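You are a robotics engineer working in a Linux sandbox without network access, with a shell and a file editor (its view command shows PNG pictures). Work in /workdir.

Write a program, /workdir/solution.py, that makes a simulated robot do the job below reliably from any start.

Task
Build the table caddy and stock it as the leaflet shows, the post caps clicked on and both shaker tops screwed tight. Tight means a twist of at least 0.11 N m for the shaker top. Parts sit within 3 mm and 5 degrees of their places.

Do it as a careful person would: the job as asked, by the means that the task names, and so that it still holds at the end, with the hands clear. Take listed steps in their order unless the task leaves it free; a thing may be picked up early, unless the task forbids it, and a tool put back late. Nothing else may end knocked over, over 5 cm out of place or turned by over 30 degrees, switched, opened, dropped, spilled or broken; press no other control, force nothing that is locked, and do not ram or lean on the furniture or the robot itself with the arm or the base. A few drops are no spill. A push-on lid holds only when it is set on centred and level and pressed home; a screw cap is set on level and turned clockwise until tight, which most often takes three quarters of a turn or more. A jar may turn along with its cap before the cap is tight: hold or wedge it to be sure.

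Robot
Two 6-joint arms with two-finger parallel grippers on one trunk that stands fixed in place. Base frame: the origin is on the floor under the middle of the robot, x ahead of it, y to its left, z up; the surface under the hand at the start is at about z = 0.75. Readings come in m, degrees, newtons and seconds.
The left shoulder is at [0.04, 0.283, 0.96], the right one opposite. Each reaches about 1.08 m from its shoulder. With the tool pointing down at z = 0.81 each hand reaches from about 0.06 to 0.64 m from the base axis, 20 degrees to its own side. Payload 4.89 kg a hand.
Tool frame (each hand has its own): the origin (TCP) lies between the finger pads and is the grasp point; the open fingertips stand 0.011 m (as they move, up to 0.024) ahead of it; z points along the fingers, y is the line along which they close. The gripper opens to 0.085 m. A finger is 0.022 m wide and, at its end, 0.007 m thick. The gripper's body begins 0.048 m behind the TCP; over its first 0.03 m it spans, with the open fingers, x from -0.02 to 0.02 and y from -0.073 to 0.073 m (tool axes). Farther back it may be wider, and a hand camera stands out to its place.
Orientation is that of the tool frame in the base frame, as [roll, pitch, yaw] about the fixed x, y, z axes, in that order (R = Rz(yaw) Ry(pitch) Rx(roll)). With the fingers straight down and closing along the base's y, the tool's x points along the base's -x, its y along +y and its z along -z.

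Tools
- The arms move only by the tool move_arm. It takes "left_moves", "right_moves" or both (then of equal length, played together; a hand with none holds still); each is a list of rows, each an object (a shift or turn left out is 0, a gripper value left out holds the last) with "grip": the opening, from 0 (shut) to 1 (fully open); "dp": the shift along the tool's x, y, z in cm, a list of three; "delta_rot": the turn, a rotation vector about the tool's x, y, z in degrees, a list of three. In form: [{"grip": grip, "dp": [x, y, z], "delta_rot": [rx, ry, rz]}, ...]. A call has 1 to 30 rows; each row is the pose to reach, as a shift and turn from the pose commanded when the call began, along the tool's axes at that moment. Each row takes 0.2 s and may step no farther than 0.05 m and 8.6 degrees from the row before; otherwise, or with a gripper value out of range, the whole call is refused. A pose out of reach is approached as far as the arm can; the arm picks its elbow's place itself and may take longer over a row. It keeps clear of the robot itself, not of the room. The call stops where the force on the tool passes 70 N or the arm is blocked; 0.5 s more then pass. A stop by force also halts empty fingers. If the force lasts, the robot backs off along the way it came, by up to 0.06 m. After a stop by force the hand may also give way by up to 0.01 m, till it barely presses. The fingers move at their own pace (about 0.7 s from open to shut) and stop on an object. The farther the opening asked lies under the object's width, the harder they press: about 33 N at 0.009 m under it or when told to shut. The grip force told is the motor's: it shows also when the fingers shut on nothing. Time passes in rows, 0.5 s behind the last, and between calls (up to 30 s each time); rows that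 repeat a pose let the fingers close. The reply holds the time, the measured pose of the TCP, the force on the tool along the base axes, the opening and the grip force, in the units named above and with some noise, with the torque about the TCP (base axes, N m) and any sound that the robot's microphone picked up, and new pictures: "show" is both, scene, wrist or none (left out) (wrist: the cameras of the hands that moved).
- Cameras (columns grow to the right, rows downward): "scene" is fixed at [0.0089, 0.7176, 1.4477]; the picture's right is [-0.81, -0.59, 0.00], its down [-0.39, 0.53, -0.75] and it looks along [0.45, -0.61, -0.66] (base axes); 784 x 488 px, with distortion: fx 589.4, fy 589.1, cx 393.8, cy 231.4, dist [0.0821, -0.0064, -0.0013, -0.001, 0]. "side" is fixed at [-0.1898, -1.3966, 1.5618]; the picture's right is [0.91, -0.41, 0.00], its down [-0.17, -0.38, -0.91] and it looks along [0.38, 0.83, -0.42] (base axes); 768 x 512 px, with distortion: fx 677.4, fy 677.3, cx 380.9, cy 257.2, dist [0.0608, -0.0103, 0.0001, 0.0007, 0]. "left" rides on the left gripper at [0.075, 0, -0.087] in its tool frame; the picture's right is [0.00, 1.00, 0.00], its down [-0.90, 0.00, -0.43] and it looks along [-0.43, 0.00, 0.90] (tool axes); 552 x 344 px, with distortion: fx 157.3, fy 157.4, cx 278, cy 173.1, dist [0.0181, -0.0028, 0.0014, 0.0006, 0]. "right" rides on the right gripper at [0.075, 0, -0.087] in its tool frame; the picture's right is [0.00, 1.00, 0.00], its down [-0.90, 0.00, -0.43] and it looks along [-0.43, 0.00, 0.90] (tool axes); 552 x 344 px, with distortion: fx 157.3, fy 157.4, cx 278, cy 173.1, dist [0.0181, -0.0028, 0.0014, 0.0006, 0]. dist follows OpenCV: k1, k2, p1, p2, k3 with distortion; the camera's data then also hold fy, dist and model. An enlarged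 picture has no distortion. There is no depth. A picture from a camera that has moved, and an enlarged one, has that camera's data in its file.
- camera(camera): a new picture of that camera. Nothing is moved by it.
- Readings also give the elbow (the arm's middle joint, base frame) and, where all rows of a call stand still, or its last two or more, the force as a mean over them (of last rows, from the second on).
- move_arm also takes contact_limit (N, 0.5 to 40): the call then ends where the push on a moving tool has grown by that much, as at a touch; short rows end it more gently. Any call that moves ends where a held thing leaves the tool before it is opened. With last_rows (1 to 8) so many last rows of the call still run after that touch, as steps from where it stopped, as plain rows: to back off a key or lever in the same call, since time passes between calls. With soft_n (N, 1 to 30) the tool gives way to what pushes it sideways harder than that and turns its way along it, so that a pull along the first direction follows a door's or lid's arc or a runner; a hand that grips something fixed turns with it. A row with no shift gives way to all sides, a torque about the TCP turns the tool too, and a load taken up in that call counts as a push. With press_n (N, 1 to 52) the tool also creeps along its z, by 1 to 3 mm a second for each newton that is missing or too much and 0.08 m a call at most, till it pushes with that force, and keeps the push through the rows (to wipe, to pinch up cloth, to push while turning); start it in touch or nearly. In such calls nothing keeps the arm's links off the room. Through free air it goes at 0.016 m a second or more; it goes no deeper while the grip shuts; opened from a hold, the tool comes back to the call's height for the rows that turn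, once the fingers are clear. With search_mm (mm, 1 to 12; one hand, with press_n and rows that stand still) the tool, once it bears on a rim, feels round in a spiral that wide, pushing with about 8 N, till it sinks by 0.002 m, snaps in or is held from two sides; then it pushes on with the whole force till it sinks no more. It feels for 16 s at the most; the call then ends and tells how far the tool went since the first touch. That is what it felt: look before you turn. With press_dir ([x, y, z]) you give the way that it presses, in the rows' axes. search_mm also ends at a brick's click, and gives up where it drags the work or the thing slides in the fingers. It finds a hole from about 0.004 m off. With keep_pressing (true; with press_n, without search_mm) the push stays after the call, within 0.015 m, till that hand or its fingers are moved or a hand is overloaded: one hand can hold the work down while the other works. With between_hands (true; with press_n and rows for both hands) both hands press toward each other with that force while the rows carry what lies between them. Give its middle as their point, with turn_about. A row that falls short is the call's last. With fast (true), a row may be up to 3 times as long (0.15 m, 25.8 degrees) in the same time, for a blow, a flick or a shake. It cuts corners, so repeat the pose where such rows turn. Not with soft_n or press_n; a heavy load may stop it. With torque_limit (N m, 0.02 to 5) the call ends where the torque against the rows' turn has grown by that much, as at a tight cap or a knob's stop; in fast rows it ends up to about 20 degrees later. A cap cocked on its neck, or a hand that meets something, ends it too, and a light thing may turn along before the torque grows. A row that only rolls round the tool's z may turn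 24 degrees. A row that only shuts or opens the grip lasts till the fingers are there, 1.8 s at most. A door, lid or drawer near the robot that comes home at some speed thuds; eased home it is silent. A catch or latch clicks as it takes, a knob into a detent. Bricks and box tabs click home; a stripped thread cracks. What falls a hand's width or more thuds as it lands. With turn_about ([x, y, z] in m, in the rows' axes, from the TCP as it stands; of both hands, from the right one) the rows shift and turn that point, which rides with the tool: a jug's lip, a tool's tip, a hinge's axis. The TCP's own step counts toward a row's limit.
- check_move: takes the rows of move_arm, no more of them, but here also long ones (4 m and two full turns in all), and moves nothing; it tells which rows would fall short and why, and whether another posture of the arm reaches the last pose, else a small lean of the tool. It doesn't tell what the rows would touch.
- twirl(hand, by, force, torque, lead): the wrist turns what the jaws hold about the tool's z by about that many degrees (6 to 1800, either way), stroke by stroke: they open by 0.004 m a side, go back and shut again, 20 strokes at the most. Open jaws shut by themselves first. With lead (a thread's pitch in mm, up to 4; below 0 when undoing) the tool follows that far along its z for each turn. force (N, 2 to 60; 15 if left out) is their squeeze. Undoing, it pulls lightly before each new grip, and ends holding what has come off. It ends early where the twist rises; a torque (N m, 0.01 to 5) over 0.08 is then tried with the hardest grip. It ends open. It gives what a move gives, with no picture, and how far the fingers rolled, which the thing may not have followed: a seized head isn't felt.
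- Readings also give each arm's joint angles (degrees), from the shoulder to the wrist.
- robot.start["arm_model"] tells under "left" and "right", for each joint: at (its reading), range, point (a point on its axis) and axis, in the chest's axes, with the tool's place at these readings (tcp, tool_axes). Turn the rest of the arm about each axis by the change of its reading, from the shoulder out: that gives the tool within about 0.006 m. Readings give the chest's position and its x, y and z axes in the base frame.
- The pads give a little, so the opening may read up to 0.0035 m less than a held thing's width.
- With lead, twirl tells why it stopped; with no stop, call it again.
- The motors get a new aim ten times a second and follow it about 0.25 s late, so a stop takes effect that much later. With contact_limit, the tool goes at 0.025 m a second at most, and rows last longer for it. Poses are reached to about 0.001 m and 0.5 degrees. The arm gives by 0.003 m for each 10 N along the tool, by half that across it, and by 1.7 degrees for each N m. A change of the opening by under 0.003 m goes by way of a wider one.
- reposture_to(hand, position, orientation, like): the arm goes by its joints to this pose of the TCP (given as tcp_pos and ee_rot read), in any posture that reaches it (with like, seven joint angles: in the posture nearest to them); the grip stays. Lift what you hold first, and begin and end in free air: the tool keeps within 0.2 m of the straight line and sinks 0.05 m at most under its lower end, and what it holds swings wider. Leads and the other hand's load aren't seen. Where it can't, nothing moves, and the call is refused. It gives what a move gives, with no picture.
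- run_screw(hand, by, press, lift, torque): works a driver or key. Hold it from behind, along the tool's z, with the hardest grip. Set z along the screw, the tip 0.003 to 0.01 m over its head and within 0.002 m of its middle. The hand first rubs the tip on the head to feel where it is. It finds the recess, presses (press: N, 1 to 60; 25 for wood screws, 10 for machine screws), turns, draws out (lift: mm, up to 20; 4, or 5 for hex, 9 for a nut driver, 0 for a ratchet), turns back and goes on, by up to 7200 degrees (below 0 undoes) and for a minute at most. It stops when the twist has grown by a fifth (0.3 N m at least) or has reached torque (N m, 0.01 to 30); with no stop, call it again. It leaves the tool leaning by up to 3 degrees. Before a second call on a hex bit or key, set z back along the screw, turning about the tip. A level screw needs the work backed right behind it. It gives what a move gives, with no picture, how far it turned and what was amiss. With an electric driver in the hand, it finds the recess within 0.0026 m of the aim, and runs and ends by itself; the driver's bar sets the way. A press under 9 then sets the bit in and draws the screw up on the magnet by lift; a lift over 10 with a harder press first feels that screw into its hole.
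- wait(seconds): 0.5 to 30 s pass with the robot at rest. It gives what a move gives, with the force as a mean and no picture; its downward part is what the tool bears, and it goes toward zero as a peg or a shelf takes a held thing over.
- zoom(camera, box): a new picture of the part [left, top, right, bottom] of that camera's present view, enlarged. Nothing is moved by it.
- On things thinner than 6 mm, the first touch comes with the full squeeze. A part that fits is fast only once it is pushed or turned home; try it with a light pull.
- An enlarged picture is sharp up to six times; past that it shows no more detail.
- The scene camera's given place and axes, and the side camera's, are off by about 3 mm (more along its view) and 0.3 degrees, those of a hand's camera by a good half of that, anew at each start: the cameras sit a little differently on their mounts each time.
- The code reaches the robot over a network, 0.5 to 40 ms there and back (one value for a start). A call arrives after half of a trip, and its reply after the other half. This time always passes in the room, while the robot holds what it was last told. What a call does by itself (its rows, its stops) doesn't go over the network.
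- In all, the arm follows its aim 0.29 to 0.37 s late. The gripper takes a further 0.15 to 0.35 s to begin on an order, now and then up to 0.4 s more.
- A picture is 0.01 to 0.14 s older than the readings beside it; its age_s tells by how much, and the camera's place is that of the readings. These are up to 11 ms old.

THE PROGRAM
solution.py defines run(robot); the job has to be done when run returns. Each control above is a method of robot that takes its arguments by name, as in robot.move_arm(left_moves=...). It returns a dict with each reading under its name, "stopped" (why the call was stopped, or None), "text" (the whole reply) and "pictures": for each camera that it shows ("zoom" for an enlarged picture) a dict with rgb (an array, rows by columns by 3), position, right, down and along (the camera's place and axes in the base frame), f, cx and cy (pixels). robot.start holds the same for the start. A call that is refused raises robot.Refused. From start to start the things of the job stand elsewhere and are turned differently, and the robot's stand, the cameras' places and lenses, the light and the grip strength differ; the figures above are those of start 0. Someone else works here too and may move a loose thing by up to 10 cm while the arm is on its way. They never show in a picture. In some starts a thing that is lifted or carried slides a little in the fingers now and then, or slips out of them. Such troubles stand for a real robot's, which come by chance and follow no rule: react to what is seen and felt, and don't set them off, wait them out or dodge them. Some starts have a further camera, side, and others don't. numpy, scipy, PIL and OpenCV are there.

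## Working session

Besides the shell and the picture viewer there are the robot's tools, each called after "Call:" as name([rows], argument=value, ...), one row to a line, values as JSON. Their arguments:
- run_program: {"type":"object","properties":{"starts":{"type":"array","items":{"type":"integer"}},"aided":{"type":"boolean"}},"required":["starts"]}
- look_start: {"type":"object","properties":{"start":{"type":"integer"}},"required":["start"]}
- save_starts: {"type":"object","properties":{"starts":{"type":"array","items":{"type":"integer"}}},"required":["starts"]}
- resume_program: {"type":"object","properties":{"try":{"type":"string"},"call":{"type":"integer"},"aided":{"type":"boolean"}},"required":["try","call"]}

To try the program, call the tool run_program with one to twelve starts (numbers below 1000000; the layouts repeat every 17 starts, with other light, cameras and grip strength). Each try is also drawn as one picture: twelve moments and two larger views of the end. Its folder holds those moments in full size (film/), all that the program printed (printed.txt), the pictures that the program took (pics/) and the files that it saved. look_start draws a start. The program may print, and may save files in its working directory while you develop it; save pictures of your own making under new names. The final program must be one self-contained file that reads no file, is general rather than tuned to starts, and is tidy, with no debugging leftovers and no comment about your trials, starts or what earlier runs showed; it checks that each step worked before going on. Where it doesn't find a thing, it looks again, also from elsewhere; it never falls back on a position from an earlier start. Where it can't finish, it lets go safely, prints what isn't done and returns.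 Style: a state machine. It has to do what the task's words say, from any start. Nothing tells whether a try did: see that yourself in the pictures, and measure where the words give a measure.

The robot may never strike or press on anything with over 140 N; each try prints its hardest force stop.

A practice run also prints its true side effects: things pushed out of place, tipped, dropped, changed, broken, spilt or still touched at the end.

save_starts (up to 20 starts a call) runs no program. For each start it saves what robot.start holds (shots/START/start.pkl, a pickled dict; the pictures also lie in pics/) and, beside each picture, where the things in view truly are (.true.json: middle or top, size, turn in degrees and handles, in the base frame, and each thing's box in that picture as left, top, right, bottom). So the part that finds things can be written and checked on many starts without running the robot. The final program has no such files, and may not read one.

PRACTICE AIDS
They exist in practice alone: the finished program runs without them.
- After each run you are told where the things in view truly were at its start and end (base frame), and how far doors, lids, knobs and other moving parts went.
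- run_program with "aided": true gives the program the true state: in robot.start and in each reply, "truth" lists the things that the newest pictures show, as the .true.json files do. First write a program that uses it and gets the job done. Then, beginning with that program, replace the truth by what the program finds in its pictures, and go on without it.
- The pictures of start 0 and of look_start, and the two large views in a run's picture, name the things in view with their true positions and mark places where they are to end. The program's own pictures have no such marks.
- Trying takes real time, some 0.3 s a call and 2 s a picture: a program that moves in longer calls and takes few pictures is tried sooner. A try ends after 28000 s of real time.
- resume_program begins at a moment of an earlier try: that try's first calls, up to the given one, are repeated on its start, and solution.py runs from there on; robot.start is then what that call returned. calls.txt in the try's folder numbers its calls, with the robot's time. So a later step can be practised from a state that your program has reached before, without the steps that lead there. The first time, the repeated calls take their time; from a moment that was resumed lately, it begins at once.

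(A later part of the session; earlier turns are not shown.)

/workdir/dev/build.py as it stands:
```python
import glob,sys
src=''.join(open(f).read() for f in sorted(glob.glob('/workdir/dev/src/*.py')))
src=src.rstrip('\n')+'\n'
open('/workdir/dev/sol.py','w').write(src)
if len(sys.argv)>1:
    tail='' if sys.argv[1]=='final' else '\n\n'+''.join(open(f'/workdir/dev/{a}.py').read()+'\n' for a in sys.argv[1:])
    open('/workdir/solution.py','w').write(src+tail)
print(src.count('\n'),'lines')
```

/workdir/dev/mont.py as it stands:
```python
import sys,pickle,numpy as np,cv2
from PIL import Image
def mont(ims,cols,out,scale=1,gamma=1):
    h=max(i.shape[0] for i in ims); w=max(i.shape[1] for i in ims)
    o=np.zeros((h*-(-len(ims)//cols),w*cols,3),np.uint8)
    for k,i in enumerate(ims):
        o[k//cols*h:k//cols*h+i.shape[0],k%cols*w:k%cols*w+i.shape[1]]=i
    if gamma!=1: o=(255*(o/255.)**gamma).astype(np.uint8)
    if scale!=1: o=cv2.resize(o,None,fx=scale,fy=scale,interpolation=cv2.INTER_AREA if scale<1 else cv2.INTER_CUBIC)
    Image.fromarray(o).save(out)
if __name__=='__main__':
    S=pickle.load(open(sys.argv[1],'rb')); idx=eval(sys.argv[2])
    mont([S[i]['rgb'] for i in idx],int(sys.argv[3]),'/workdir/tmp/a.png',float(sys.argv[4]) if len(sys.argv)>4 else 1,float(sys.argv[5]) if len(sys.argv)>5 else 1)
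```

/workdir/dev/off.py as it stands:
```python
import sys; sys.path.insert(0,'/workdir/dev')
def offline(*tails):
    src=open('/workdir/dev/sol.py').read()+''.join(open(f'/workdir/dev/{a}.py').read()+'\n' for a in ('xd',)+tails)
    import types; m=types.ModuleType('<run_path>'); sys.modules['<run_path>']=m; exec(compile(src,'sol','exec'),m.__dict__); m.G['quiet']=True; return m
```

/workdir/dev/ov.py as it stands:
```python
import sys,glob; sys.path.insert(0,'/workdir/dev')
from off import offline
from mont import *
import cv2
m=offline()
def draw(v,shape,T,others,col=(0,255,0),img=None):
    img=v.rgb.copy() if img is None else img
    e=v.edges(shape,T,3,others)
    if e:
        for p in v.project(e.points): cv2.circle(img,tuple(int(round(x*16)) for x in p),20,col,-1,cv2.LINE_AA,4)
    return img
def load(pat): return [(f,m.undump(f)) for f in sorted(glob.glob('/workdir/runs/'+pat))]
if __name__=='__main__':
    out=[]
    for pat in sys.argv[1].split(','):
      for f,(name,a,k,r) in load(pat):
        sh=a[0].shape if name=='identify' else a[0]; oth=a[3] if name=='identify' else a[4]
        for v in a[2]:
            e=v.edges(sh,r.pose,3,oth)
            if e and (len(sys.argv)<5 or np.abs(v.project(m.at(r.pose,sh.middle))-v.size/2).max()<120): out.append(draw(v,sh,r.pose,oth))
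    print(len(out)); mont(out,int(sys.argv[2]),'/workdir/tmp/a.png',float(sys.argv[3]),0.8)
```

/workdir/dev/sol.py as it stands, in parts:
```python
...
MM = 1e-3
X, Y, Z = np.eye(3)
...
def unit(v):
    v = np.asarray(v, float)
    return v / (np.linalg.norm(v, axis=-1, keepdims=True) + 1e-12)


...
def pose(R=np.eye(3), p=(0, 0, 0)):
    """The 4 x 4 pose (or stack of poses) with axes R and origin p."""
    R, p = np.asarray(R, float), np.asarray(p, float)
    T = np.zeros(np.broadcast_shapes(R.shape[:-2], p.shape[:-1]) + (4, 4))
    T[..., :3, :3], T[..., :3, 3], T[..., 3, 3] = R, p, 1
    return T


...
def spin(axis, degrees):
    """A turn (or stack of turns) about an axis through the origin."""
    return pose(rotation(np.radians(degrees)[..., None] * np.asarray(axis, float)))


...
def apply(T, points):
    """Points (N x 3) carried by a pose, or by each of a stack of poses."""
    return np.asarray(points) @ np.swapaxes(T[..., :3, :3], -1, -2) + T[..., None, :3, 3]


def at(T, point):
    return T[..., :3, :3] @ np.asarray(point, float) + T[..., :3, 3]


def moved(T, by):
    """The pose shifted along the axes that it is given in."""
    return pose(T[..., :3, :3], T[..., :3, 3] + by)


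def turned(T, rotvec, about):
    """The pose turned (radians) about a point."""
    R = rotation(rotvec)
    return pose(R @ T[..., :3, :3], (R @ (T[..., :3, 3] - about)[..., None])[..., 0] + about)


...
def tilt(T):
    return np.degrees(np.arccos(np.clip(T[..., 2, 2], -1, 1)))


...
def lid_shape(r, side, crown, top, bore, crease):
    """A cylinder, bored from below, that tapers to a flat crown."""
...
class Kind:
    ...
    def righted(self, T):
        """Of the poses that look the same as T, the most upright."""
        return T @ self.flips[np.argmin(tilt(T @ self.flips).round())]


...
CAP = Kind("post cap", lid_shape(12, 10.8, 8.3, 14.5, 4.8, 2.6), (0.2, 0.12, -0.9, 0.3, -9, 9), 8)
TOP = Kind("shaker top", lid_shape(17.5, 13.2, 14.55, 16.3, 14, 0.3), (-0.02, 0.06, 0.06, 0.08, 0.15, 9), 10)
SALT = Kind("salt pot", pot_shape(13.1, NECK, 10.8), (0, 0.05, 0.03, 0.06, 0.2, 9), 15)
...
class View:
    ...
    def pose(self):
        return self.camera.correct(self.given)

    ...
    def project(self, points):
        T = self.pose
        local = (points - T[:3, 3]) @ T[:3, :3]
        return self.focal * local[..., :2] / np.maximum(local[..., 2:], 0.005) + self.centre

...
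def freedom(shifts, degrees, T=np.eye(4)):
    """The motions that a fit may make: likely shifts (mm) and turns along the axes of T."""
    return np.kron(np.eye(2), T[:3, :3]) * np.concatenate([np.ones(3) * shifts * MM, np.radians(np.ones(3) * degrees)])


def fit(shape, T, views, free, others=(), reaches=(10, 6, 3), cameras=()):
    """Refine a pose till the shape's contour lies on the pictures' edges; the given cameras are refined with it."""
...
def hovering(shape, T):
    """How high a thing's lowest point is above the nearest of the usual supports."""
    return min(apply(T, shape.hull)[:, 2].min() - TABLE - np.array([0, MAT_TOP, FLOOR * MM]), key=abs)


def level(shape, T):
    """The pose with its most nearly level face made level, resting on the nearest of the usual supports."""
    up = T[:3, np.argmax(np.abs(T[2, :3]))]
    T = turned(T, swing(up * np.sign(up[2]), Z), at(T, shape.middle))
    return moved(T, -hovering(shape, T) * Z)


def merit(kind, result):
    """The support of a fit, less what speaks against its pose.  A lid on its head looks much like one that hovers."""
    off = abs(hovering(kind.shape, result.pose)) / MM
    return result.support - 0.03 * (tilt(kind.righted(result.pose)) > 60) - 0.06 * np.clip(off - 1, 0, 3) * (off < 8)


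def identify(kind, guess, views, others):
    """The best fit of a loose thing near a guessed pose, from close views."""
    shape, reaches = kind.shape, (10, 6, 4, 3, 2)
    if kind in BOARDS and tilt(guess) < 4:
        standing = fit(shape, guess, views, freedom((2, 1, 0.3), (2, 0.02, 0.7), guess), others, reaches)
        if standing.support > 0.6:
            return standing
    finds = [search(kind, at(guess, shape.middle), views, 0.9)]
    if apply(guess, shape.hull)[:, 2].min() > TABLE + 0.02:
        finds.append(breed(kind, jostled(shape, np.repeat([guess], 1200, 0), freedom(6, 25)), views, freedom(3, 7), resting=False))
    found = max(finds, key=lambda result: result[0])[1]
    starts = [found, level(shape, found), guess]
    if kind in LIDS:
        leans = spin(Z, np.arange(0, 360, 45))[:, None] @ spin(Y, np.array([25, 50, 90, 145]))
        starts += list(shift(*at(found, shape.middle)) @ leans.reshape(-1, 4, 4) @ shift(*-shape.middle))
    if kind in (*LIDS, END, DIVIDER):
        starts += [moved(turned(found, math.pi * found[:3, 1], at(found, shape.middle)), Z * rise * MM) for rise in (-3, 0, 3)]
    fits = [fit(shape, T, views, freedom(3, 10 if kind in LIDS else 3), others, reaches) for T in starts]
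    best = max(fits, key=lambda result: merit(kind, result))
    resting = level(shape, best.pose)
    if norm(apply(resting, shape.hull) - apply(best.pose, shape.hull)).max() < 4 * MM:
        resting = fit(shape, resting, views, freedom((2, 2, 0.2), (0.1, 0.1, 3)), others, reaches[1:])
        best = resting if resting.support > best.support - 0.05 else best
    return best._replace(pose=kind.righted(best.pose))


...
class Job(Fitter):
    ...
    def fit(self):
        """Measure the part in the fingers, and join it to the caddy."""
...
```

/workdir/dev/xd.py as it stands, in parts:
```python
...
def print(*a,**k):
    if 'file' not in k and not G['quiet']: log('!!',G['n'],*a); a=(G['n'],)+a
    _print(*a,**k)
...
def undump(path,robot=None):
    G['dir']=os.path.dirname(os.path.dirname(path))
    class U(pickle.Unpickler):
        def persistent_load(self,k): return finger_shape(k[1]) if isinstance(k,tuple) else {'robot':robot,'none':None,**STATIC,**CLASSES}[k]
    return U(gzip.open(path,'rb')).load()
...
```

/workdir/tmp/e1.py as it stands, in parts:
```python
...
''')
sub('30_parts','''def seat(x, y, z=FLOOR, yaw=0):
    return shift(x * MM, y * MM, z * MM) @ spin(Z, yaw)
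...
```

```bash
cd /workdir; python3 dev/build.py; ls runs/049_start115/rec | grep -i "study_TOP"; grep -v "^    " runs/049_start115/log.txt | awk '$2>=690 || $3>=690' | cut -c1-170 | sed -n 1,60p; python3 dev/ov.py "049_start115/rec/0734*,049_start115/rec/0765*" 2 1.2
```

```text
2337 lines
0122_study_TOP_22.pkl
0130_study_TOP_24.pkl
0717_study_TOP_107.pkl
0734_study_TOP_109.pkl
0765_study_TOP_114.pkl
0796_study_TOP_119.pkl
0813_study_TOP_121.pkl
0817_study_TOP_122.pkl
0821_study_TOP_123.pkl
0825_study_TOP_124.pkl
0863_study_TOP_126.pkl
0867_study_TOP_127.pkl
0871_study_TOP_128.pkl
0875_study_TOP_129.pkl
0915_study_TOP_131.pkl
0919_study_TOP_132.pkl
0923_study_TOP_133.pkl
0927_study_TOP_134.pkl
0965_study_TOP_136.pkl
0969_study_TOP_137.pkl
0985_study_TOP_139.pkl
1017_study_TOP_144.pkl
== 0 survey 0s real 1 cpu 1 
 > detect base 0.76(633 114 t0)
 > 82 calibrate BASE sup 0.57 n 6863 d=(1.5 0.2 3.3) r=(-0.0 -0.0 -0.0) (633.0 112.3 749.7) yaw -100.1 tilt 0.0 
 > detect rack 0.72(577 395 t0)
 > detect mat 0.95(569 -210 t0)
 > detect sugar carton 0.85(603 -145 t0)
 > detect napkin wad 1.00(674 -145 t0) 0.63(239 -215 t38) 0.58(525 -686 t14) 0.58(235 -282 t36) 0.55(772 -326 t25) 0.54(778 -284 t69)
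 > detect chilli pot 0.90(696 -363 t15) 0.73(463 107 t3) 0.67(517 -412 t1) 0.40(539 -202 t1)
 > detect salt pot 1.04(463 107 t2) 0.65(517 -412 t1) 0.47(538 -203 t1) 0.31(695 -603 t107)
 > detect toothpick pot 0.84(516 -413 t1) 0.33(538 -204 t6)
 > detect pepper pot 0.43(538 -203 t3)
 > detect shaker top 1.11(482 -9 t2) 1.05(532 -96 t177) 0.57(685 -543 t73) 0.45(594 -455 t0) 0.44(691 -434 t72) 0.37(691 -618 t97)
 > detect post cap 1.18(498 -265 t5) 1.18(478 -137 t2) 1.15(592 -455 t2) 1.14(433 179 t4)
== 82 count 93s real 222 cpu 43 
 > 86 study SALT sup 0.77 n 316 d=(0.8 1.6 -1.5) r=(0.1 -1.9 86.7) (462.7 108.1 749.9) yaw 72.8 tilt 0.1 col 0.97
 > 90 study CAP sup 0.86 n 126 d=(-0.4 -0.4 -2.3) r=(-6.2 -1.4 -165.4) (433.0 179.3 748.4) yaw -27.3 tilt 0.4 col 0.92
 > 94 study PICKS sup 0.59 n 244 d=(-1.4 0.9 -0.6) r=(-0.3 0.7 -90.1) (517.5 -412.2 750.0) yaw 146.4 tilt 0.1 col 0.45
 > 98 study CHILLI sup 0.56 n 278 d=(-0.0 -0.9 -1.8) r=(0.9 -0.2 0.0) (692.6 -352.9 755.2) yaw 115.3 tilt 15.6 col 0.86
 > 102 study CAP sup 0.87 n 126 d=(-0.3 -0.7 -0.7) r=(0.9 2.2 34.9) (592.1 -455.2 749.8) yaw 83.3 tilt 0.0 col 0.92
 > 106 study CAP sup 0.77 n 126 d=(0.4 -1.5 0.8) r=(-0.5 -5.5 -110.1) (498.9 -265.2 757.8) yaw -62.6 tilt 0.0 col 0.90
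 > 110 study PEPPER sup 0.52 n 325 d=(1.7 1.8 2.6) r=(2.7 -0.8 -2.6) (539.2 -202.2 758.2) yaw 32.7 tilt 0.2 col 0.71
 > 114 study CARTON sup 0.70 n 220 d=(0.6 -0.0 -1.3) r=(-0.1 -0.4 -0.1) (602.7 -145.4 757.9) yaw -89.9 tilt 0.1 col 0.96
 > 118 study WAD sup 0.68 n 195 d=(0.4 1.0 -3.4) r=(-0.1 -0.3 0.6) (675.0 -145.1 757.6) yaw -89.8 tilt 0.2 col 0.99
 > 122 study TOP sup 0.74 n 269 d=(0.6 -0.2 12.4) r=(122.7 -127.7 -0.8) (532.1 -96.2 757.6) yaw 69.6 tilt 0.0 col 0.83
 > 126 study CAP sup 0.83 n 124 d=(0.2 -0.5 0.0) r=(0.9 -2.7 -157.7) (478.0 -137.2 757.9) yaw -128.9 tilt 0.0 col 0.90
 > 130 study TOP sup 0.72 n 252 d=(0.5 0.0 -0.4) r=(-1.4 -1.1 108.2) (482.6 -8.5 750.0) yaw 141.4 tilt 0.0 col 0.75
== 130 choose 172s real 281 cpu 53 
== 130 take 172s real 281 cpu 53 long board
 > 134 study LONG sup 0.82 n 302 d=(-0.5 0.6 0.2) r=(0.2 -0.0 -0.0) (576.5 396.0 757.7) yaw 5.8 tilt 0.2 col 0.77
 > seize long board left cost 3.2 open 19 tool (576.5 395.8 813.1) yaw -174.2 tilt 179.8 grasp (0.0 0.0 55.4) yaw 180.0 tilt 180.0
 > 136 still_there LONG sup 0.93 n 52 d=(0.0 0.2 0.0) r=(-0.0 -0.0 0.0) (576.5 396.1 757.7) yaw 5.8 tilt 0.2 
== 139 carry 194s real 295 cpu 53 long board
== 140 fit 198s real 300 cpu 54 long board
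 > 143 match_caddy BASE sup 0.64 n 811 d=(-0.1 -0.3 0.0) r=(0.0 -0.0 0.0) (632.7 112.4 749.8) yaw -100.1 tilt 0.0 
 > 145 refit_load LONG sup 0.79 n 193 d=(0.2 -0.0 -6.2) r=(-0.1 -0.3 0.1) (687.6 102.4 850.7) yaw -100.0 tilt 0.1 
== 163 choose 226s real 326 cpu 55 long board
== 163 take 226s real 326 cpu 55 long board
 > 167 study LONG sup 0.68 n 254 d=(-0.3 0.9 0.0) r=(0.3 -0.0 0.0) (572.2 439.1 757.6) yaw 5.9 tilt 0.3 col 0.85
 > seize long board left cost 4.8 open 19 tool (498.6 431.3 813.0) yaw -174.1 tilt 179.7 grasp (74.0 0.0 55.4) yaw 0.0 tilt 180.0
 > 169 still_there LONG sup 0.87 n 72 d=(-0.2 0.1 0.0) r=(-0.1 -0.0 0.1) (572.0 439.2 757.6) yaw 5.9 tilt 0.2 
== 172 carry 249s real 341 cpu 55 long board
== 173 fit 254s real 345 cpu 56 long board
 > 176 match_caddy BASE sup 0.55 n 899 d=(-0.1 -0.4 -0.0) r=(-0.0 0.0 -0.1) (632.3 112.7 749.7) yaw -100.2 tilt 0.0 
 > 178 refit_load LONG sup 0.71 n 216 d=(-1.1 0.3 -0.4) r=(0.1 0.6 -0.3) (579.6 121.2 857.0) yaw 79.7 tilt 0.7 
== 196 choose 282s real 369 cpu 57 long board
== 196 inspect 282s real 369 cpu 57 
 > 203 match_caddy BASE sup 0.58 n 2138 d=(-0.7 0.3 -0.2) r=(-0.0 0.0 -0.0) (632.7 113.3 749.5) yaw -100.3 tilt 0.0 
 > 203 examine LONG sup 0.83 n 442 d=(-0.5 -0.2 -0.3) r=(0.1 0.0 -0.0) (686.2 104.1 767.3) yaw -100.3 tilt 0.1 
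 > 203 examine LONG sup 0.87 n 432 d=(-0.4 0.3 -0.2) r=(0.0 0.1 0.1) (579.4 123.4 767.3) yaw -100.2 tilt 0.1 
== 203 choose 290s real 377 cpu 58 
== 203 take 290s real 377 cpu 58 end board
 > 207 study END sup 0.57 n 227 d=(-0.4 0.5 0.1) r=(0.1 0.1 0.1) (513.3 346.2 757.7) yaw 5.9 tilt 0.1 col 0.84
 > seize end board left cost 2.6 open 19 tool (513.4 346.2 813.1) yaw -174.1 tilt 179.9 grasp (0.0 0.0 55.4) yaw 180.0 tilt 180.0
 > 209 still_there END sup 0.84 n 70 d=(-0.1 0.1 0.0) r=(0.0 -0.0 -0.1) (513.2 346.3 757.7) yaw 5.8 tilt 0.1 
== 212 carry 307s real 388 cpu 59 end board
== 213 fit 311s real 392 cpu 59 end board
 > 216 match_caddy BASE sup 0.63 n 1105 d=(-0.1 -0.3 -0.0) r=(-0.0 0.0 -0.1) (632.4 113.4 749.5) yaw -100.4 tilt 0.0 
 > 218 refit_load END sup 0.71 n 127 d=(0.6 0.0 -6.8) r=(-0.2 -0.5 -0.3) (612.5 -0.6 851.2) yaw -10.4 tilt 0.6 
== 234 choose 343s real 430 cpu 64 end board
== 234 take 343s real 430 cpu 64 end board
4
```

View /workdir/tmp/a.png

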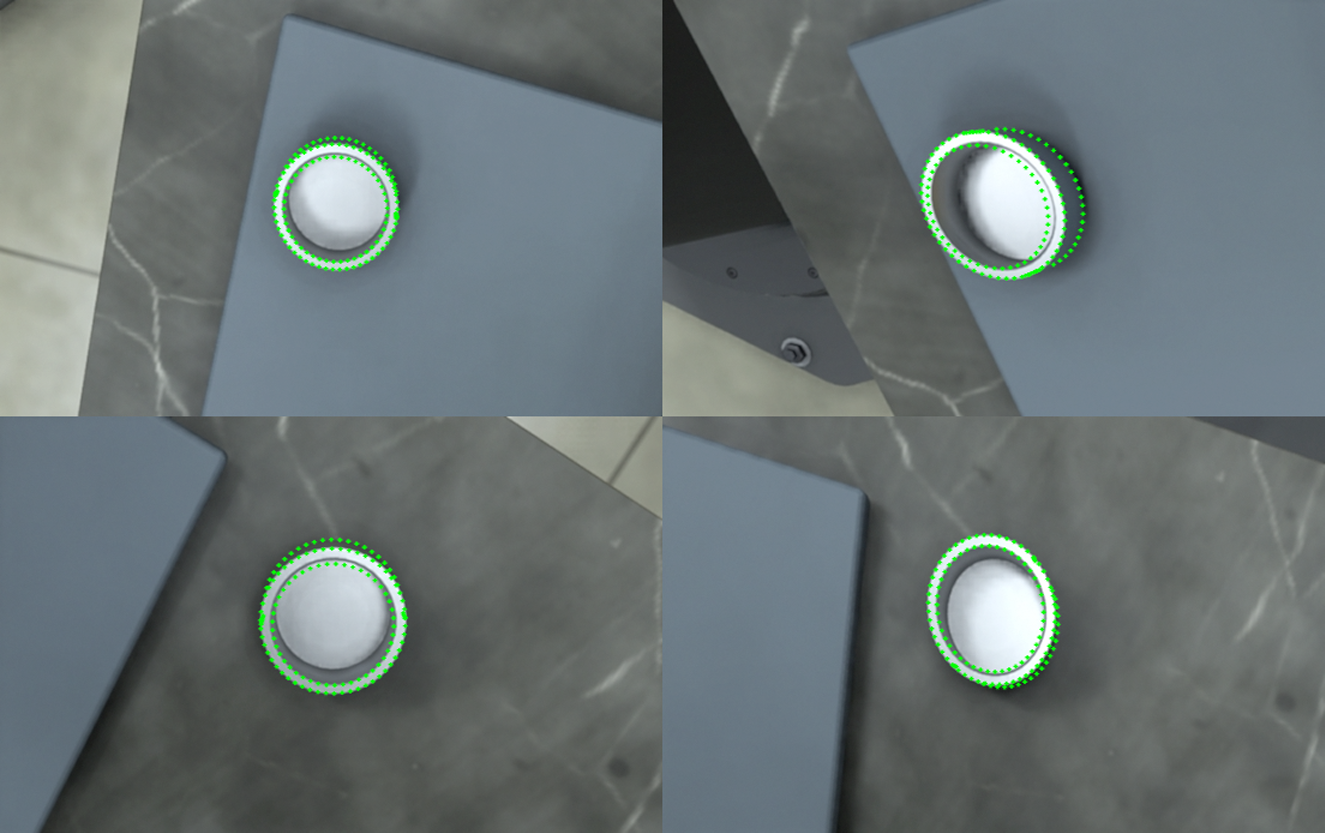

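```bash
cd /workdir; cat > tmp/t16.py <<'E'
import sys,glob; sys.path.insert(0,'dev')
from off import offline
m=offline(); globals().update({k:v for k,v in m.__dict__.items() if not k.startswith('__') and k!='print'})
fs=[f for p in '0717 0734 0765 0796 0813 0863 0915 0965 0985 1017'.split() for f in glob.glob('runs/049_start115/rec/%s*study*'%p)]
recs=[undump(f) for f in fs]
print([ '%.0f z%.1f'%(tilt(r.pose),hovering(TOP.shape,r.pose)*1e3) for *_,r in recs])
for bore in (13.6,14,14.3,14.6,14.9):
    sh=lid_shape(17.5,13.2,14.55,16.3,bore,0.3); out=[]; zs=[]
    for _,a,k,r in recs:
        kind,guess,views,others=a
        T=r.pose if tilt(r.pose)>90 else level(sh,moved(turned(r.pose,math.pi*r.pose[:3,1],at(r.pose,sh.middle)),-3*MM*Z))
        q=fit(sh,T,views,freedom(3,10),others,(10,6,4,3,2)); out.append(q.support); zs.append(hovering(sh,q.pose)*1e3)
    print(bore,np.array(out),np.array(zs))
print('up ',np.array([r.support for *_,r in recs]))
E
python3 tmp/t16.py; python3 dev/ov.py "049_start115/rec/0122*,049_start115/rec/0130*,049_start104/rec/01*study_TOP*" 4 0.8
```

```text
['96 z-10.7', '1 z2.6', '1 z2.4', '180 z0.3', '13 z-1.0', '47 z-1.1', '82 z1.3', '82 z0.8', '2 z2.1', '1 z2.3']
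13.6 [0.16 0.52 0.46 0.46 0.5  0.05 0.11 0.15 0.51 0.48] [-25.8   -0.58  -0.47  -0.03  -0.97  -0.75  -5.61 -12.87  -0.76  -0.82]
14 [0.15 0.51 0.43 0.44 0.47 0.04 0.11 0.14 0.5  0.46] [-25.62  -0.97  -0.73  -0.56  -1.5    0.61  -3.81 -12.86  -1.03  -0.88]
14.3 [0.15 0.55 0.44 0.48 0.48 0.05 0.11 0.14 0.53 0.44] [-25.51  -0.75   0.11  -0.46  -0.98   0.78  -4.41 -12.83  -0.9    0.2 ]
14.6 [0.15 0.58 0.44 0.52 0.55 0.05 0.1  0.14 0.56 0.52] [-25.64  -0.03  -0.02   0.19  -0.28  -0.51  -3.6  -12.86  -0.18   0.13]
14.9 [0.15 0.65 0.61 0.56 0.59 0.04 0.11 0.14 0.64 0.68] [-25.76  -0.08  -0.82   0.53  -0.3    1.88  -6.87 -12.82  -0.32  -0.53]
up  [0.21 0.6  0.56 0.42 0.45 0.05 0.37 0.34 0.57 0.62]
6
```

View /workdir/tmp/a.png

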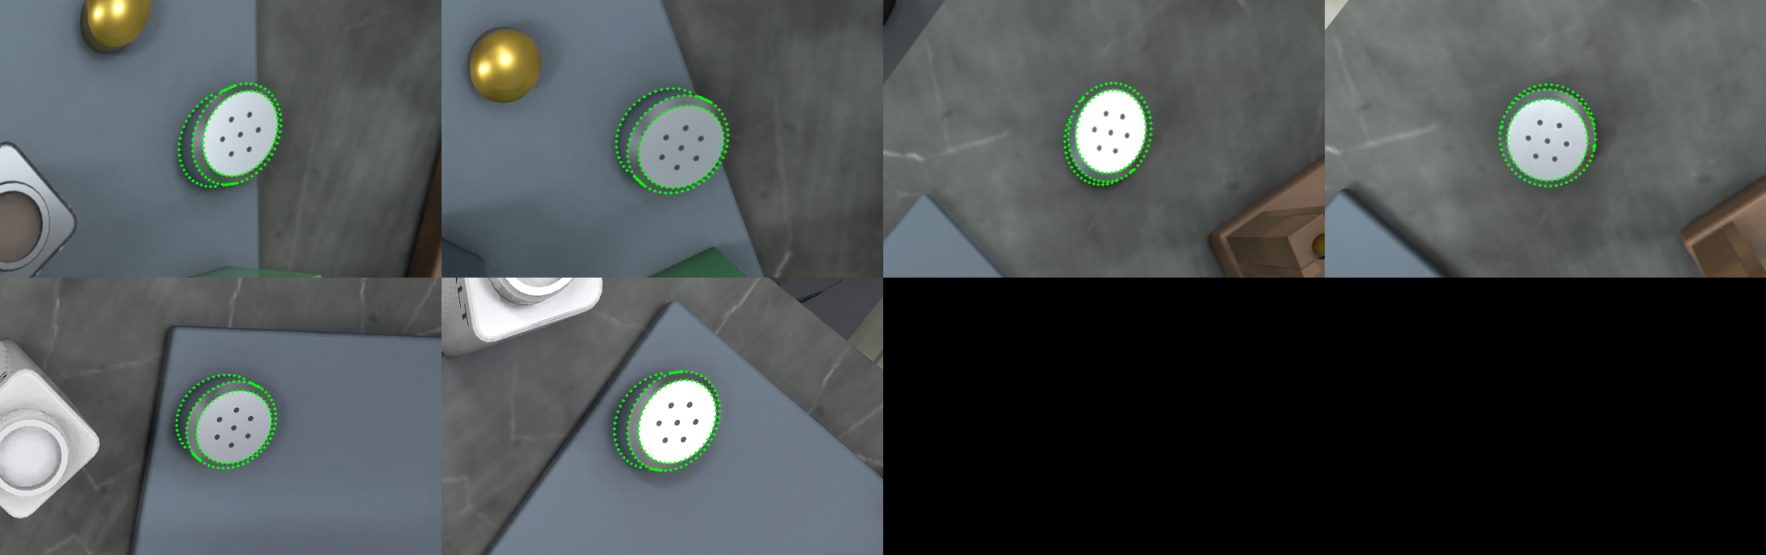

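```bash
cd /workdir; cat > tmp/t16.py <<'E'
import sys,glob; sys.path.insert(0,'dev')
from off import offline
m=offline(); globals().update({k:v for k,v in m.__dict__.items() if not k.startswith('__') and k!='print'})
fs=[f for p in '0734 0765 0796 0813 0985 1017'.split() for f in glob.glob('runs/049_start115/rec/%s*study*'%p)]
recs=[undump(f) for f in fs]
for bore in (14.9,15.1,15.3,15.5):
    sh=lid_shape(17.5,13.2,14.55,16.3,bore,0.3); out=[]; zs=[]
    for _,a,k,r in recs:
        kind,guess,views,others=a
        T=r.pose if tilt(r.pose)>90 else level(sh,moved(turned(r.pose,math.pi*r.pose[:3,1],at(r.pose,sh.middle)),-3*MM*Z))
        q=fit(sh,T,views,freedom(3,10),others,(10,6,4,3,2)); out.append(q.support); zs.append(hovering(sh,q.pose)*1e3)
    print(bore,np.array(out),np.array(zs))
def hole(T,view):
    ring=apply(spin(Z,np.arange(0,360,45)),X[None])[:,0]
    top=TOP.shape.high[2]*Z
    tone=lambda r: cv2.remap(view.tone,view.project(apply(T,top+r*MM*ring))[None].astype(np.float32),None,cv2.INTER_LINEAR).mean(-1)[0]
    return 1-tone(0.6).min()/np.median(tone(3.5)), T[:3,2]@unit(view.eye-at(T,top))
for f in sorted(glob.glob('runs/04[89]*/rec/*study_TOP*')):
    _,a,k,r=undump(f)
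    print(f[9:].replace('/rec/',' ')[:20],'t%3.0f s%.2f z%5.1f'%(tilt(r.pose),r.support,hovering(TOP.shape,r.pose)*1e3),' '.join('%.2f(%.2f)'%hole(r.pose,v) for v in a[2]))
E
python3 tmp/t16.py
```

```text
14.9 [0.65 0.61 0.56 0.59 0.64 0.68] [-0.08 -0.82  0.53 -0.3  -0.32 -0.53]
15.1 [0.73 0.61 0.6  0.63 0.71 0.7 ] [-0.7  -0.38 -0.19 -1.13 -0.86 -0.97]
15.3 [0.71 0.61 0.63 0.63 0.67 0.59] [-0.66 -0.91 -0.19 -1.16 -0.94 -1.  ]
15.5 [0.59 0.52 0.54 0.56 0.54 0.47] [-0.51 -1.37 -0.27 -1.11 -0.85 -1.49]
start101 0096_study_ t  0 s0.78 z -0.1 0.42(0.90) 0.43(0.98)
start101 0132_study_ t  0 s0.82 z -0.5 0.32(0.89) 0.28(0.90)
start87 0097_study_T t  0 s0.78 z  0.1 0.43(0.90) 0.40(0.90)
start87 0109_study_T t  0 s0.83 z -0.4 0.43(0.90) 0.37(0.91)
start87 0691_study_T t 84 s0.33 z -5.8 0.00(-0.06) -0.00(0.14)
start87 0709_study_T t  0 s0.76 z  0.4 0.34(0.91) 0.44(0.98)
start87 0765_study_T t  0 s0.79 z -0.2 0.36(0.90) 0.37(0.98)
start90 0124_study_T t  0 s0.82 z -0.1 0.50(0.98)
start90 0132_study_T t  0 s0.77 z -0.7 0.36(0.90) 0.52(0.98)
start91 0101_study_T t  0 s0.76 z -0.5 0.46(0.98) 0.38(0.90)
start91 0118_study_T t 14 s0.67 z  0.9 0.35(0.92) 0.46(0.95)
start93 0089_study_T t  0 s0.68 z -0.3 0.36(0.98) 0.39(0.98)
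start93 0125_study_T t  0 s0.82 z -0.4 0.39(0.90) 0.40(0.90)
start93 0724_study_T t  0 s0.72 z  0.2 0.46(0.98) 0.46(0.90)
start93 0749_study_T t  0 s0.82 z -0.1 0.44(0.98) 0.45(0.90)
start94 0094_study_T t  0 s0.77 z -0.4 0.36(0.89) 0.36(0.89)
start94 0127_study_T t  0 s0.84 z  0.1 0.38(0.90) 0.37(0.98)
start94 0744_study_T t  1 s0.84 z 71.4 0.40(0.97) 0.39(0.89)
start97 0092_study_T t 19 s0.74 z -1.0 0.36(0.99) 0.32(0.93)
start97 0112_study_T t  0 s0.67 z  0.1 0.39(0.98) 0.36(0.97)
start99 0090_study_T t 16 s0.70 z -0.6 0.41(0.93) 0.45(0.81)
start99 0114_study_T t  0 s0.82 z  0.2 0.43(0.98) 0.43(0.98)
start99 0653_study_T t  0 s0.83 z -1.0 0.39(0.90) 0.41(0.90)
start104 0097_study_ t  0 s0.62 z -0.3 0.50(0.98) 0.42(0.98)
start104 0109_study_ t  0 s0.80 z -0.2 0.40(0.90) 0.41(0.90)
start104 0650_study_ t  0 s0.75 z -0.4 0.34(0.98) 0.43(0.98)
start104 0663_study_ t  0 s0.73 z -0.9 0.40(0.98) 0.42(0.99)
start104 0742_study_ t  0 s0.81 z -0.3 0.34(0.90) 0.34(0.98)
start105 0096_study_ t  0 s0.70 z -0.7 0.36(0.98) 0.36(0.98)
start105 0113_study_ t  0 s0.74 z -0.6 0.31(0.98) 0.31(0.98)
start105 0692_study_ t 82 s0.19 z  0.2 -0.00(0.31) 0.00(-0.06)
start105 0709_study_ t  0 s0.74 z -0.7 0.34(0.98) 0.39(0.98)
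start108 0122_study_ t 13 s0.77 z -0.7 0.40(1.00) 0.37(0.90)
start108 0126_study_ t  0 s0.72 z -0.3 0.35(0.98) 0.25(0.98)
start108 0691_study_ t  0 s0.70 z -1.0 0.29(0.90) 0.33(0.89)
start108 0764_study_ t  0 s0.82 z 71.1 0.31(0.89) 0.22(0.97)
start113 0090_study_ t 26 s0.72 z -0.2 0.31(0.98) 0.33(0.97)
start113 0127_study_ t  0 s0.72 z -0.5 0.32(0.90) 0.40(0.98)
start113 0686_study_ t  0 s0.69 z -0.4 0.39(0.90) 0.40(0.98)
start114 0092_study_ t 18 s0.74 z -0.2 0.37(0.99) 0.33(0.93)
start114 0133_study_ t  0 s0.78 z -0.6 0.34(0.89) 0.46(0.89)
start114 0701_study_ t  0 s0.73 z -1.0 0.40(0.90) 0.37(0.97)
start115 0122_study_ t  0 s0.74 z -0.3 0.36(0.90) 0.33(0.89)
start115 0130_study_ t  0 s0.72 z  0.1 0.35(0.97) 0.35(0.98)
start115 0717_study_ t 96 s0.21 z-10.7 0.01(-0.29) 0.00(0.00)
start115 0734_study_ t  1 s0.60 z  2.6 -0.00(0.98) -0.01(0.91)
start115 0765_study_ t  1 s0.56 z  2.4 0.00(0.97) -0.00(0.98)
start115 0796_study_ t180 s0.42 z  0.3 0.02(-0.98) 0.00(-0.91)
start115 0813_study_ t 13 s0.45 z -1.0 0.00(0.99) -0.00(0.83)
start115 0817_study_ t 67 s0.28 z -1.8 0.00(-0.05) 0.00(0.34)
start115 0821_study_ t 55 s0.07 z  0.2 -0.00(0.63) -0.01(0.74)
start115 0825_study_ t 81 s0.36 z -1.7 0.01(-0.06) 0.00(0.12)
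start115 0863_study_ t 47 s0.05 z -1.1 -0.00(0.74) 0.00(0.55)
start115 0867_study_ t 95 s0.24 z -0.1 -0.00(-0.05) 0.00(0.26)
start115 0871_study_ t 99 s0.23 z  0.1 0.00(0.04) -0.00(-0.06)
start115 0875_study_ t 94 s0.36 z -1.8 0.00(-0.06) 0.00(0.24)
start115 0915_study_ t 82 s0.37 z  1.3 0.00(0.31) 0.00(-0.05)
start115 0919_study_ t101 s0.33 z -6.4 -0.00(-0.36) 0.00(-0.04)
start115 0923_study_ t 87 s0.38 z -2.7 -0.00(0.13) 0.00(-0.05)
start115 0927_study_ t105 s0.25 z -1.3 -0.00(-0.44) 0.00(-0.05)
start115 0965_study_ t 82 s0.34 z  0.8 -0.00(-0.05) 0.00(0.22)
start115 0969_study_ t 97 s0.33 z  3.4 0.00(0.24) 0.00(-0.05)
start115 0985_study_ t  2 s0.57 z  2.1 -0.00(0.98) 0.00(0.92)
start115 1017_study_ t  1 s0.62 z  2.3 -0.00(0.98) 0.00(0.99)
start117 0110_study_ t  0 s0.79 z -0.3 0.40(0.98) 0.39(0.98)
start117 0122_study_ t  0 s0.88 z -0.4 0.34(0.90) 0.41(0.90)
start118 0096_study_ t  0 s0.69 z -0.9 0.45(0.90) 0.43(0.98)
start118 0132_study_ t  0 s0.86 z  0.5 0.33(0.89) 0.22(0.89)
start135 0096_study_ t  0 s0.79 z -0.3 0.45(0.90) 0.40(0.98)
start135 0112_study_ t  0 s0.78 z -0.9 0.39(0.98) 0.32(0.98)
```

```bash
cd /workdir; python3 - <<'E'
import sys; sys.path.insert(0,'dev'); from ed import *
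sub('30_parts','lid_shape(17.5, 13.2, 14.55, 16.3, 14, 0.3)','lid_shape(17.5, 13.2, 14.55, 16.3, 15.1, 0.3)')
sub('45_find','''def merit(kind, result):
    """The support of a fit, less what speaks against its pose.  A lid on its head looks much like one that hovers."""
    off = abs(hovering(kind.shape, result.pose)) / MM
    return result.support - 0.03 * (tilt(kind.righted(result.pose)) > 60) - 0.06 * np.clip(off - 1, 0, 3) * (off < 8)
''','''def pierced(T, views):
    """For a shaker top at a pose: 1 if its middle hole shows, -1 if it should but does not, 0 if it is turned away."""
    crown, ring = TOP.shape.high * Z, at(spin(Z, np.arange(0, 360, 45)), MM * X)
    shows = []
    for view in views:
        if T[:3, 2] @ unit(view.eye - at(T, crown)) > 0.7:
            pixels = view.project(apply(T, crown + np.stack([0.6 * ring, 3.5 * ring])))
            hole, around = cv2.remap(view.tone, pixels.astype(np.float32), None, cv2.INTER_LINEAR).mean(-1)
            shows.append(1 if hole.min() < 0.9 * np.median(around) else -1)
    return max(shows, default=0)


def merit(kind, result, views):
    """The support of a fit, with what speaks for or against its pose.  A lid on its head looks much like one that hovers."""
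    off = abs(hovering(kind.shape, result.pose)) / MM
    score = result.support - 0.03 * (tilt(kind.righted(result.pose)) > 60) - 0.06 * np.clip(off - 1, 0, 3) * (off < 8)
    return score + 0.15 * pierced(result.pose, views) if kind is TOP else score
''')
sub('45_find','merit(kind, result))','merit(kind, result, views))')
E
python3 dev/build.py; cat tmp/t11.py; grep -h -B3 "slipped out" runs/04[5-9]*/log.txt | grep -v "^--" | cut -c1-200 | head -120
```

```text
2350 lines
import sys,glob; sys.path.insert(0,'dev')
from off import offline
m=offline(); globals().update({k:v for k,v in m.__dict__.items() if not k.startswith('__') and k!='print'})
n=0; t=time.time()
for f in sorted(glob.glob('runs/04[34578]*/rec/*study_CAP*')+glob.glob('runs/04[34578]*/rec/*study_TOP*')):
    _,a,k,r=undump(f); q=identify(*a); n+=1; sh=a[0].shape
    d=norm(at(q.pose,sh.middle)-at(r.pose,sh.middle))*1e3
    if d>0.7 or abs(tilt(q.pose)-tilt(r.pose))>2 or q.support<r.support-.05: print(f[5:],'old %.2f t%.0f new %.2f t%.0f d %.1f z %.1f'%(r.support,tilt(r.pose),q.support,tilt(q.pose),d,apply(q.pose,sh.hull)[:,2].min()*1e3-750))
print(n,(time.time()-t)/n)
    516 755.3 l 2   True [ 532.1  371.5 1066.6] err [-1.  -0.1 -0.1] [0.1 0.1 0. ] F=[-0.6 -0.2  0.1] M=[0.01 0.01 0.  ] w=22.3 
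    517 756.2 r 1 w0  True [628.2 199.2 858.4] err [ 1.9 -0.6  6.7] [-0.1 -0.7  0.2] F=[ 3.8 -3.1 13.6] M=[-0.19 -0.12 -0.03] w=24.0 
    518 757.8 r 7   exc [626.6 199.5 884.6] err [  0.3  -0.3 -33.1] [ 0.1 -0.   0.2] F=[-0.5 -0.1  0.2] M=[0.   0.01 0.  ] w=0.0 stopped in row 5 (right hand): the held thing left the tool; the comman
!! 518 Trouble: the post cap slipped out of the fingers.
    656 1101.8 l 16 w42  True [416.5  35.1 868. ] err [-0.2 -0.7  0.1] [-0.2  0.4 -0.2] F=[-0.2  0.2 -0.3] M=[ 0.03 -0.03  0.02] w=42.4 
    657 1102.9 l 2   True [417.3  35.7 865. ] err [ 0.6 -0.1  0.5] [-0.5  0.3 -0.2] F=[-0.5  0.2 -0.1] M=[-0.01  0.    0.  ] w=42.4 
    658 1105.1 l 1 w0  exc [417.4  35.8 865.1] err [0.7 0.  0.6] [-0.5  0.3 -0.2] F=[0.4 0.4 0.4] M=[0.01 0.05 0.  ] w=27.9 
!! 658 Trouble: the shaker top slipped out of the fingers.
    830 1337.2 r 1   True [ 540.7 -225.1  835.8] err [-0.2  0.3 -0.2] [-0.   0.3 -0.2] F=[-0.6 -0.2  0. ] M=[0.04 0.   0.  ] w=53.0 
    831 1339.3 r 1 w0  True [ 540.7 -225.1  835.4] err [-0.1  0.1 -0.5] [-0.2  0.  -0.1] F=[-0.7  0.2  0.1] M=[0.02 0.04 0.  ] w=38.3 
    832 1341.7 r 6   exc [ 540.9 -224.6  883.4] err [ 0.1  0.6 -0.5] [-0.2 -0.1 -0.1] F=[-1.1 -0.4  0. ] M=[ 0.01 -0.02 -0.01] w=0.1 stopped in row 6 (right hand): the held thing left the tool; the co
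!! 832 Trouble: the sugar carton slipped out of the fingers.
    354 515.0 l 18  contact=4 True [457.2 311.1 816.2] err [ 0.1 -0.3  0.3] [ 0.1 -0.3 -0. ] F=[-0.3  0.  -0.3] M=[-0.01 -0.03  0.  ] w=18.7 
    355 516.4 l 1 w0  True [457.2 311.1 816.2] err [-0.  -0.3  0.2] [-0.1  0.   0. ] F=[ 0.1 -0.2  0.4] M=[-0.02  0.02  0.02] w=4.9 
    356 518.7 l 7   exc [457.  311.2 875.9] err [-0.2 -0.2 -0.1] [-0.1  0.   0. ] F=[ 0.9 -0.3 -0.3] M=[ 0.   -0.02  0.02] w=0.0 stopped in row 7 (left hand): the held thing left the tool; the command
!! 356 Trouble: the divider slipped out of the fingers.
    367 535.6 l 18  contact=4 True [477.5 311.7 816.1] err [0.3 0.3 0.9] [-0.2 -0.1 -0.1] F=[ 0.3  0.3 -0.5] M=[-0.03 -0.04 -0.02] w=18.4 
    368 536.9 l 1 w0  True [477.5 311.7 816.1] err [0.2 0.3 0.7] [-0.2 -0.  -0.1] F=[ 0.3 -0.2  0.8] M=[-0.03  0.05 -0.01] w=4.9 
    369 538.9 l 7   exc [476.8 311.5 875. ] err [-0.5  0.1 -6.4] [-0.2 -0.  -0.1] F=[0.7 0.1 0.6] M=[0.01 0.   0.02] w=0.1 stopped in row 7 (left hand): the held thing left the tool; the commanded pos
!! 369 Trouble: the divider slipped out of the fingers.
    492 731.1 r 18  contact=4 True [358.5 -55.  788.4] err [-0.3  0.2 -0.3] [-0.  -0.  -0.1] F=[-0.8 -0.4  0. ] M=[-0.04 -0.01  0.01] w=38.0 
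    493 732.6 r 1 w0  True [358.4 -55.  788.5] err [-0.3  0.1 -0.1] [-0.  -0.  -0.1] F=[-0.6  0.6  0.7] M=[ 0.01  0.   -0.01] w=23.4 
    494 734.7 r 5   exc [358.3 -56.  830.5] err [-0.4 -0.9 -0.1] [-0.  -0.  -0.1] F=[ 0.  -0.4  0.7] M=[-0.01  0.    0.02] w=0.0 stopped in row 5 (right hand): the held thing left the tool; the comman
!! 494 Trouble: the post cap slipped out of the fingers.
    697 1112.8 l 15 w42  True [419.6  39.  868.3] err [-0.6  0.  -0.5] [-0.2 -0.   0.2] F=[-0.3  0.1 -0.5] M=[0.   0.   0.01] w=42.4 
    698 1113.8 l 2   True [419.3  37.7 865. ] err [-0.6  0.1  0.2] [-0.1  0.3  0.3] F=[ 0.  -0.6 -0.2] M=[-0.02  0.02  0.01] w=42.4 
    699 1115.7 l 1 w0  exc [419.4  37.7 865.2] err [-0.5  0.1  0.4] [-0.1  0.3  0.3] F=[1.2 0.1 0.5] M=[-0.02  0.   -0.02] w=28.5 
!! 699 Trouble: the shaker top slipped out of the fingers.
    178 249.7 l 1   True [616.1 348.7 812.7] err [ 0.6 -0.2 -0.6] [0.3 0.2 0.3] F=[ 0.1 -0.1  0. ] M=[-0.01  0.   -0.02] w=18.7 
    179 251.2 l 1 w0  True [616.  348.7 812.7] err [ 0.2 -0.1 -0.3] [0.2 0.1 0.2] F=[-0.1  0.3 -0.2] M=[ 0.   -0.01 -0.04] w=4.9 
    180 253.2 l 21   exc [616.6 349.2 874.1] err [   0.8    0.4 -172.9] [-0.2  0.4  0.2] F=[ 0.7  0.6 -0.6] M=[ 0.    0.01 -0.01] w=0.1 stopped in row 8 (left hand): the held thing left the tool; the 
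!! 180 Trouble: the long board slipped out of the fingers.
== 439 regrasp 639s real 734 cpu 85 post cap
!! sound 440 heard: thud
    440 646.1 r 31   exc [396.5 -11.9 876.1] err [ 0.8  0.1 47. ] [ 0.2 -0.1 -0.1] F=[-0.8 -0.2  0.1] M=[ 0.01 -0.05  0.03] w=0.0 heard: thud | stopped in row 30 (right hand): the held thing left the 
!! 440 Trouble: the post cap slipped out of the fingers.
== 504 carry 758s real 833 cpu 93 post cap
!! sound 505 heard: thud
    505 761.0 r 19   exc [ 521.5 -191.2  921.8] err [-124.4 -241.    32.8] [ -0.7   0.3 -30. ] F=[-1.1 -0.7 -0.2] M=[ 0.08 -0.1  -0.02] w=0.0 heard: thud | stopped in row 11 (right hand): the held thi
!! 505 Trouble: the post cap slipped out of the fingers.
    437 655.6 l 18  contact=4 True [461.9 134.8 780.2] err [-0.5  0.3 -0.1] [-0.1 -0.1  0.2] F=[0.4 0.6 0.5] M=[-0.03  0.   -0.01] w=38.6 
    438 657.1 l 1 w0  True [462.  134.8 780.2] err [-0.3  0.3 -0.1] [-0.1 -0.   0.1] F=[0.8 0.6 1.2] M=[ 0.01 -0.02 -0.01] w=23.8 
    439 659.5 l 9   exc [462.7 134.5 859.5] err [ 0.4 -0.  -4.8] [0.3 0.2 0.1] F=[ 0.2  0.1 -0.3] M=[ 0.04  0.01 -0.02] w=0.0 stopped in row 9 (left hand): the held thing left the tool; the commanded 
!! 439 Trouble: the post cap slipped out of the fingers.
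    640 1040.3 r 18  contact=4 True [ 412.  -202.3  786.8] err [ 0.4 -0.1 -0.4] [-0.3  0.1 -0.1] F=[ 0.1 -0.6  0.3] M=[ 0.   -0.01  0.  ] w=49.3 stops so far: 1, the hardest at 70 N
    641 1042.3 r 1 w0  True [ 412.  -202.2  786.8] err [ 0.3  0.1 -0.4] [-0.   0.1 -0.1] F=[-0.2  0.3  0.8] M=[0.   0.01 0.01] w=33.9 stops so far: 1, the hardest at 70 N
    642 1044.2 r 6   exc [ 411.8 -203.3  835.1] err [ 0.1 -1.  -0.1] [-0.   0.1 -0.1] F=[0.3 0.9 0.3] M=[-0.04  0.01  0.01] w=0.1 stops so far: 1, the hardest at 70 N | stopped in row 6 (right hand): 
!! 642 Trouble: the shaker top slipped out of the fingers.
    653 1061.4 r 18  contact=4 True [ 402.1 -200.4  787.4] err [0.1 0.5 0.3] [-0. -0.  0.] F=[ 0.6 -0.4 -1.7] M=[ 0.02 -0.01  0.02] w=48.9 stops so far: 1, the hardest at 70 N
    654 1062.7 r 1 w0  True [ 402.2 -200.5  787.2] err [0.2 0.3 0. ] [ 0.1 -0.1  0. ] F=[ 0.3  0.5 -0.4] M=[0.03 0.   0.  ] w=34.4 stops so far: 1, the hardest at 70 N
    655 1065.0 r 6   exc [ 402.3 -200.5  835.1] err [ 0.3  0.3 -0.1] [ 0.1 -0.1  0. ] F=[-0.8  0.9  0.8] M=[0.02 0.04 0.01] w=0.0 stops so far: 1, the hardest at 70 N | stopped in row 6 (right hand): 
!! 655 Trouble: the shaker top slipped out of the fingers.
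    178 228.1 l 18  contact=4 True [477.6 363.7 813.1] err [0.4 0.3 0.1] [ 0.3 -0.1  0.1] F=[-0.3 -0.1 -0.8] M=[0.   0.01 0.03] w=18.8 
    179 229.3 l 1 w0  True [477.6 363.7 813.1] err [0.3 0.2 0.1] [ 0.3 -0.1 -0. ] F=[0.2 0.6 0.5] M=[ 0.03  0.06 -0.02] w=4.8 
    180 231.3 l 20   exc [476.4 363.9 875.8] err [  -0.9    0.4 -153.2] [0.3 0.  0.1] F=[-0.4  0.4  0.4] M=[ 0.03 -0.02  0.02] w=0.0 stopped in row 8 (left hand): the held thing left the tool; the com
!! 180 Trouble: the long board slipped out of the fingers.
    381 535.6 l 18  contact=4 True [432.4 278.6 815.3] err [-0.1  0.3  0.2] [ 0.   0.1 -0.1] F=[ 0.1 -0.2  0.7] M=[ 0.    0.   -0.04] w=18.6 
    382 536.8 l 1 w0  True [432.4 278.6 815.3] err [-0.1  0.2  0.2] [ 0.   0.1 -0.1] F=[-0.2 -0.3 -0.2] M=[-0.02  0.    0.  ] w=5.0 
    383 538.8 l 7   exc [432.3 278.8 873.4] err [-0.2  0.4 -1.7] [ 0.  -0.  -0.1] F=[ 0.3 -0.1  1.3] M=[ 0.   -0.02  0.02] w=0.0 stopped in row 7 (left hand): the held thing left the tool; the command
!! 383 Trouble: the divider slipped out of the fingers.
    716 1142.8 r 13 w42  True [535.2  60.2 867.1] err [ 0.3  0.3 -0.8] [-0.   0.2  0.3] F=[0.4 0.2 0.3] M=[ 0.03  0.   -0.02] w=42.2 
    717 1143.8 r 2   True [535.4  60.3 864.5] err [0.5 0.  0.5] [-0.1  0.   0.2] F=[ 1.  -0.8  0.9] M=[-0.02 -0.04  0.07] w=42.2 
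    718 1146.0 r 1 w0  exc [535.1  60.8 864.1] err [0.2 0.5 0.1] [-0.1  0.   0.2] F=[-0.1  0.8  0.5] M=[0.01 0.05 0.04] w=28.8 
!! 718 Trouble: the shaker top slipped out of the fingers.
    707 1142.1 r 18  contact=4 True [532.8 -97.  787.1] err [ 0.7 -0.7 -0.1] [ 0.2 -0.1  0.5] F=[-0.5 -0.2  0.1] M=[-0.02 -0.03  0.02] w=49.0 
    708 1144.1 r 1 w0  True [532.6 -97.1 787.1] err [-0.  -0.6  0.1] [-0.1  0.1  0.1] F=[-0.1  0.5  0.1] M=[ 0.    0.02 -0.03] w=33.7 
    709 1146.2 r 7   exc [532.3 -97.2 853.4] err [-0.3 -0.7  0.4] [-0.1  0.1  0.1] F=[-0.9  0.4  0.3] M=[-0.01 -0.02 -0.02] w=0.0 
!! 709 Trouble: the shaker top slipped out of the fingers.
    1008 1569.5 r 10   True [590.5  33.2 980.1] err [ 0. -1.  0.] [ 0.  -0.1  0. ] F=[ 0.2  0.1 -0.1] M=[-0.02  0.03  0.  ] w=34.6 
== 1008 regrasp 1570s real 1502 cpu 184 shaker top
    1009 1572.5 r 10   exc [458.8 -38.4 809.1] err [-1.1  1.5  0.2] [ 0.1 -0.   0. ] F=[-0.7  0.4 -0.4] M=[ 0.    0.   -0.01] w=0.0 
!! 1009 Trouble: the shaker top slipped out of the fingers.
    419 612.2 l 7   True [ 376.6  548.5 1096.9] err [-3.4 -1.5 -3.1] [-0.4 -0.1  0.2] F=[-0.2  0.8  0.7] M=[-0.03  0.05 -0.02] w=9.9 
!! sound 420 heard: thud, thud
    420 614.2 r 18   exc [ 385.6 -147.6  880.3] err [ -30.4 -240.5   46.6] [ 14.  -23.  -53.1] F=[ 0.  -1.  -0.1] M=[ 0.05 -0.04 -0.01] w=0.0 heard: thud, thud | stopped in row 7 (right hand): the hel
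!! 420 Trouble: the post cap slipped out of the fingers.
    584 861.9 r 8   True [279.5  15.2 857.9] err [ 0.4  0.3 -0.3] [0.4 0.2 0. ] F=[ 0.5 -0.1 -0.2] M=[ 0.03  0.   -0.01] w=23.5 
== 584 carry 862s real 925 cpu 118 post cap
    585 865.4 r 13   exc [409.3 242.  890.9] err [ 1.  -1.3  0.9] [-0.2 -0.1 -0.2] F=[ 0.6 -0.3 -0.1] M=[-0.03 -0.02 -0.02] w=0.0 stopped in row 13 (right hand): the held thing left the tool; the comm
!! 585 Trouble: the post cap slipped out of the fingers.
    793 1272.8 r 18  contact=4 True [ 562.3 -301.2  832.4] err [-0.3 -0.4 -0. ] [ 0.2 -0.3 -0.1] F=[ 0.  -0.3  0.3] M=[-0.02 -0.03 -0.02] w=54.7 
    794 1275.0 r 1 w0  True [ 562.3 -301.1  832.4] err [-0.3 -0.3 -0. ] [ 0.1 -0.3 -0.1] F=[-0.1  0.7  0.3] M=[ 0.    0.01 -0.03] w=41.2 
    795 1276.7 r 4   exc [ 564.5 -301.1  858.8] err [ 1.9 -0.3  2.4] [-0.1 -0.4 -0.1] F=[ 2.5 -0.7  4.3] M=[-0.02 -0.08  0.01] w=30.6 
!! 795 Trouble: the toothpick pot slipped out of the fingers.
```

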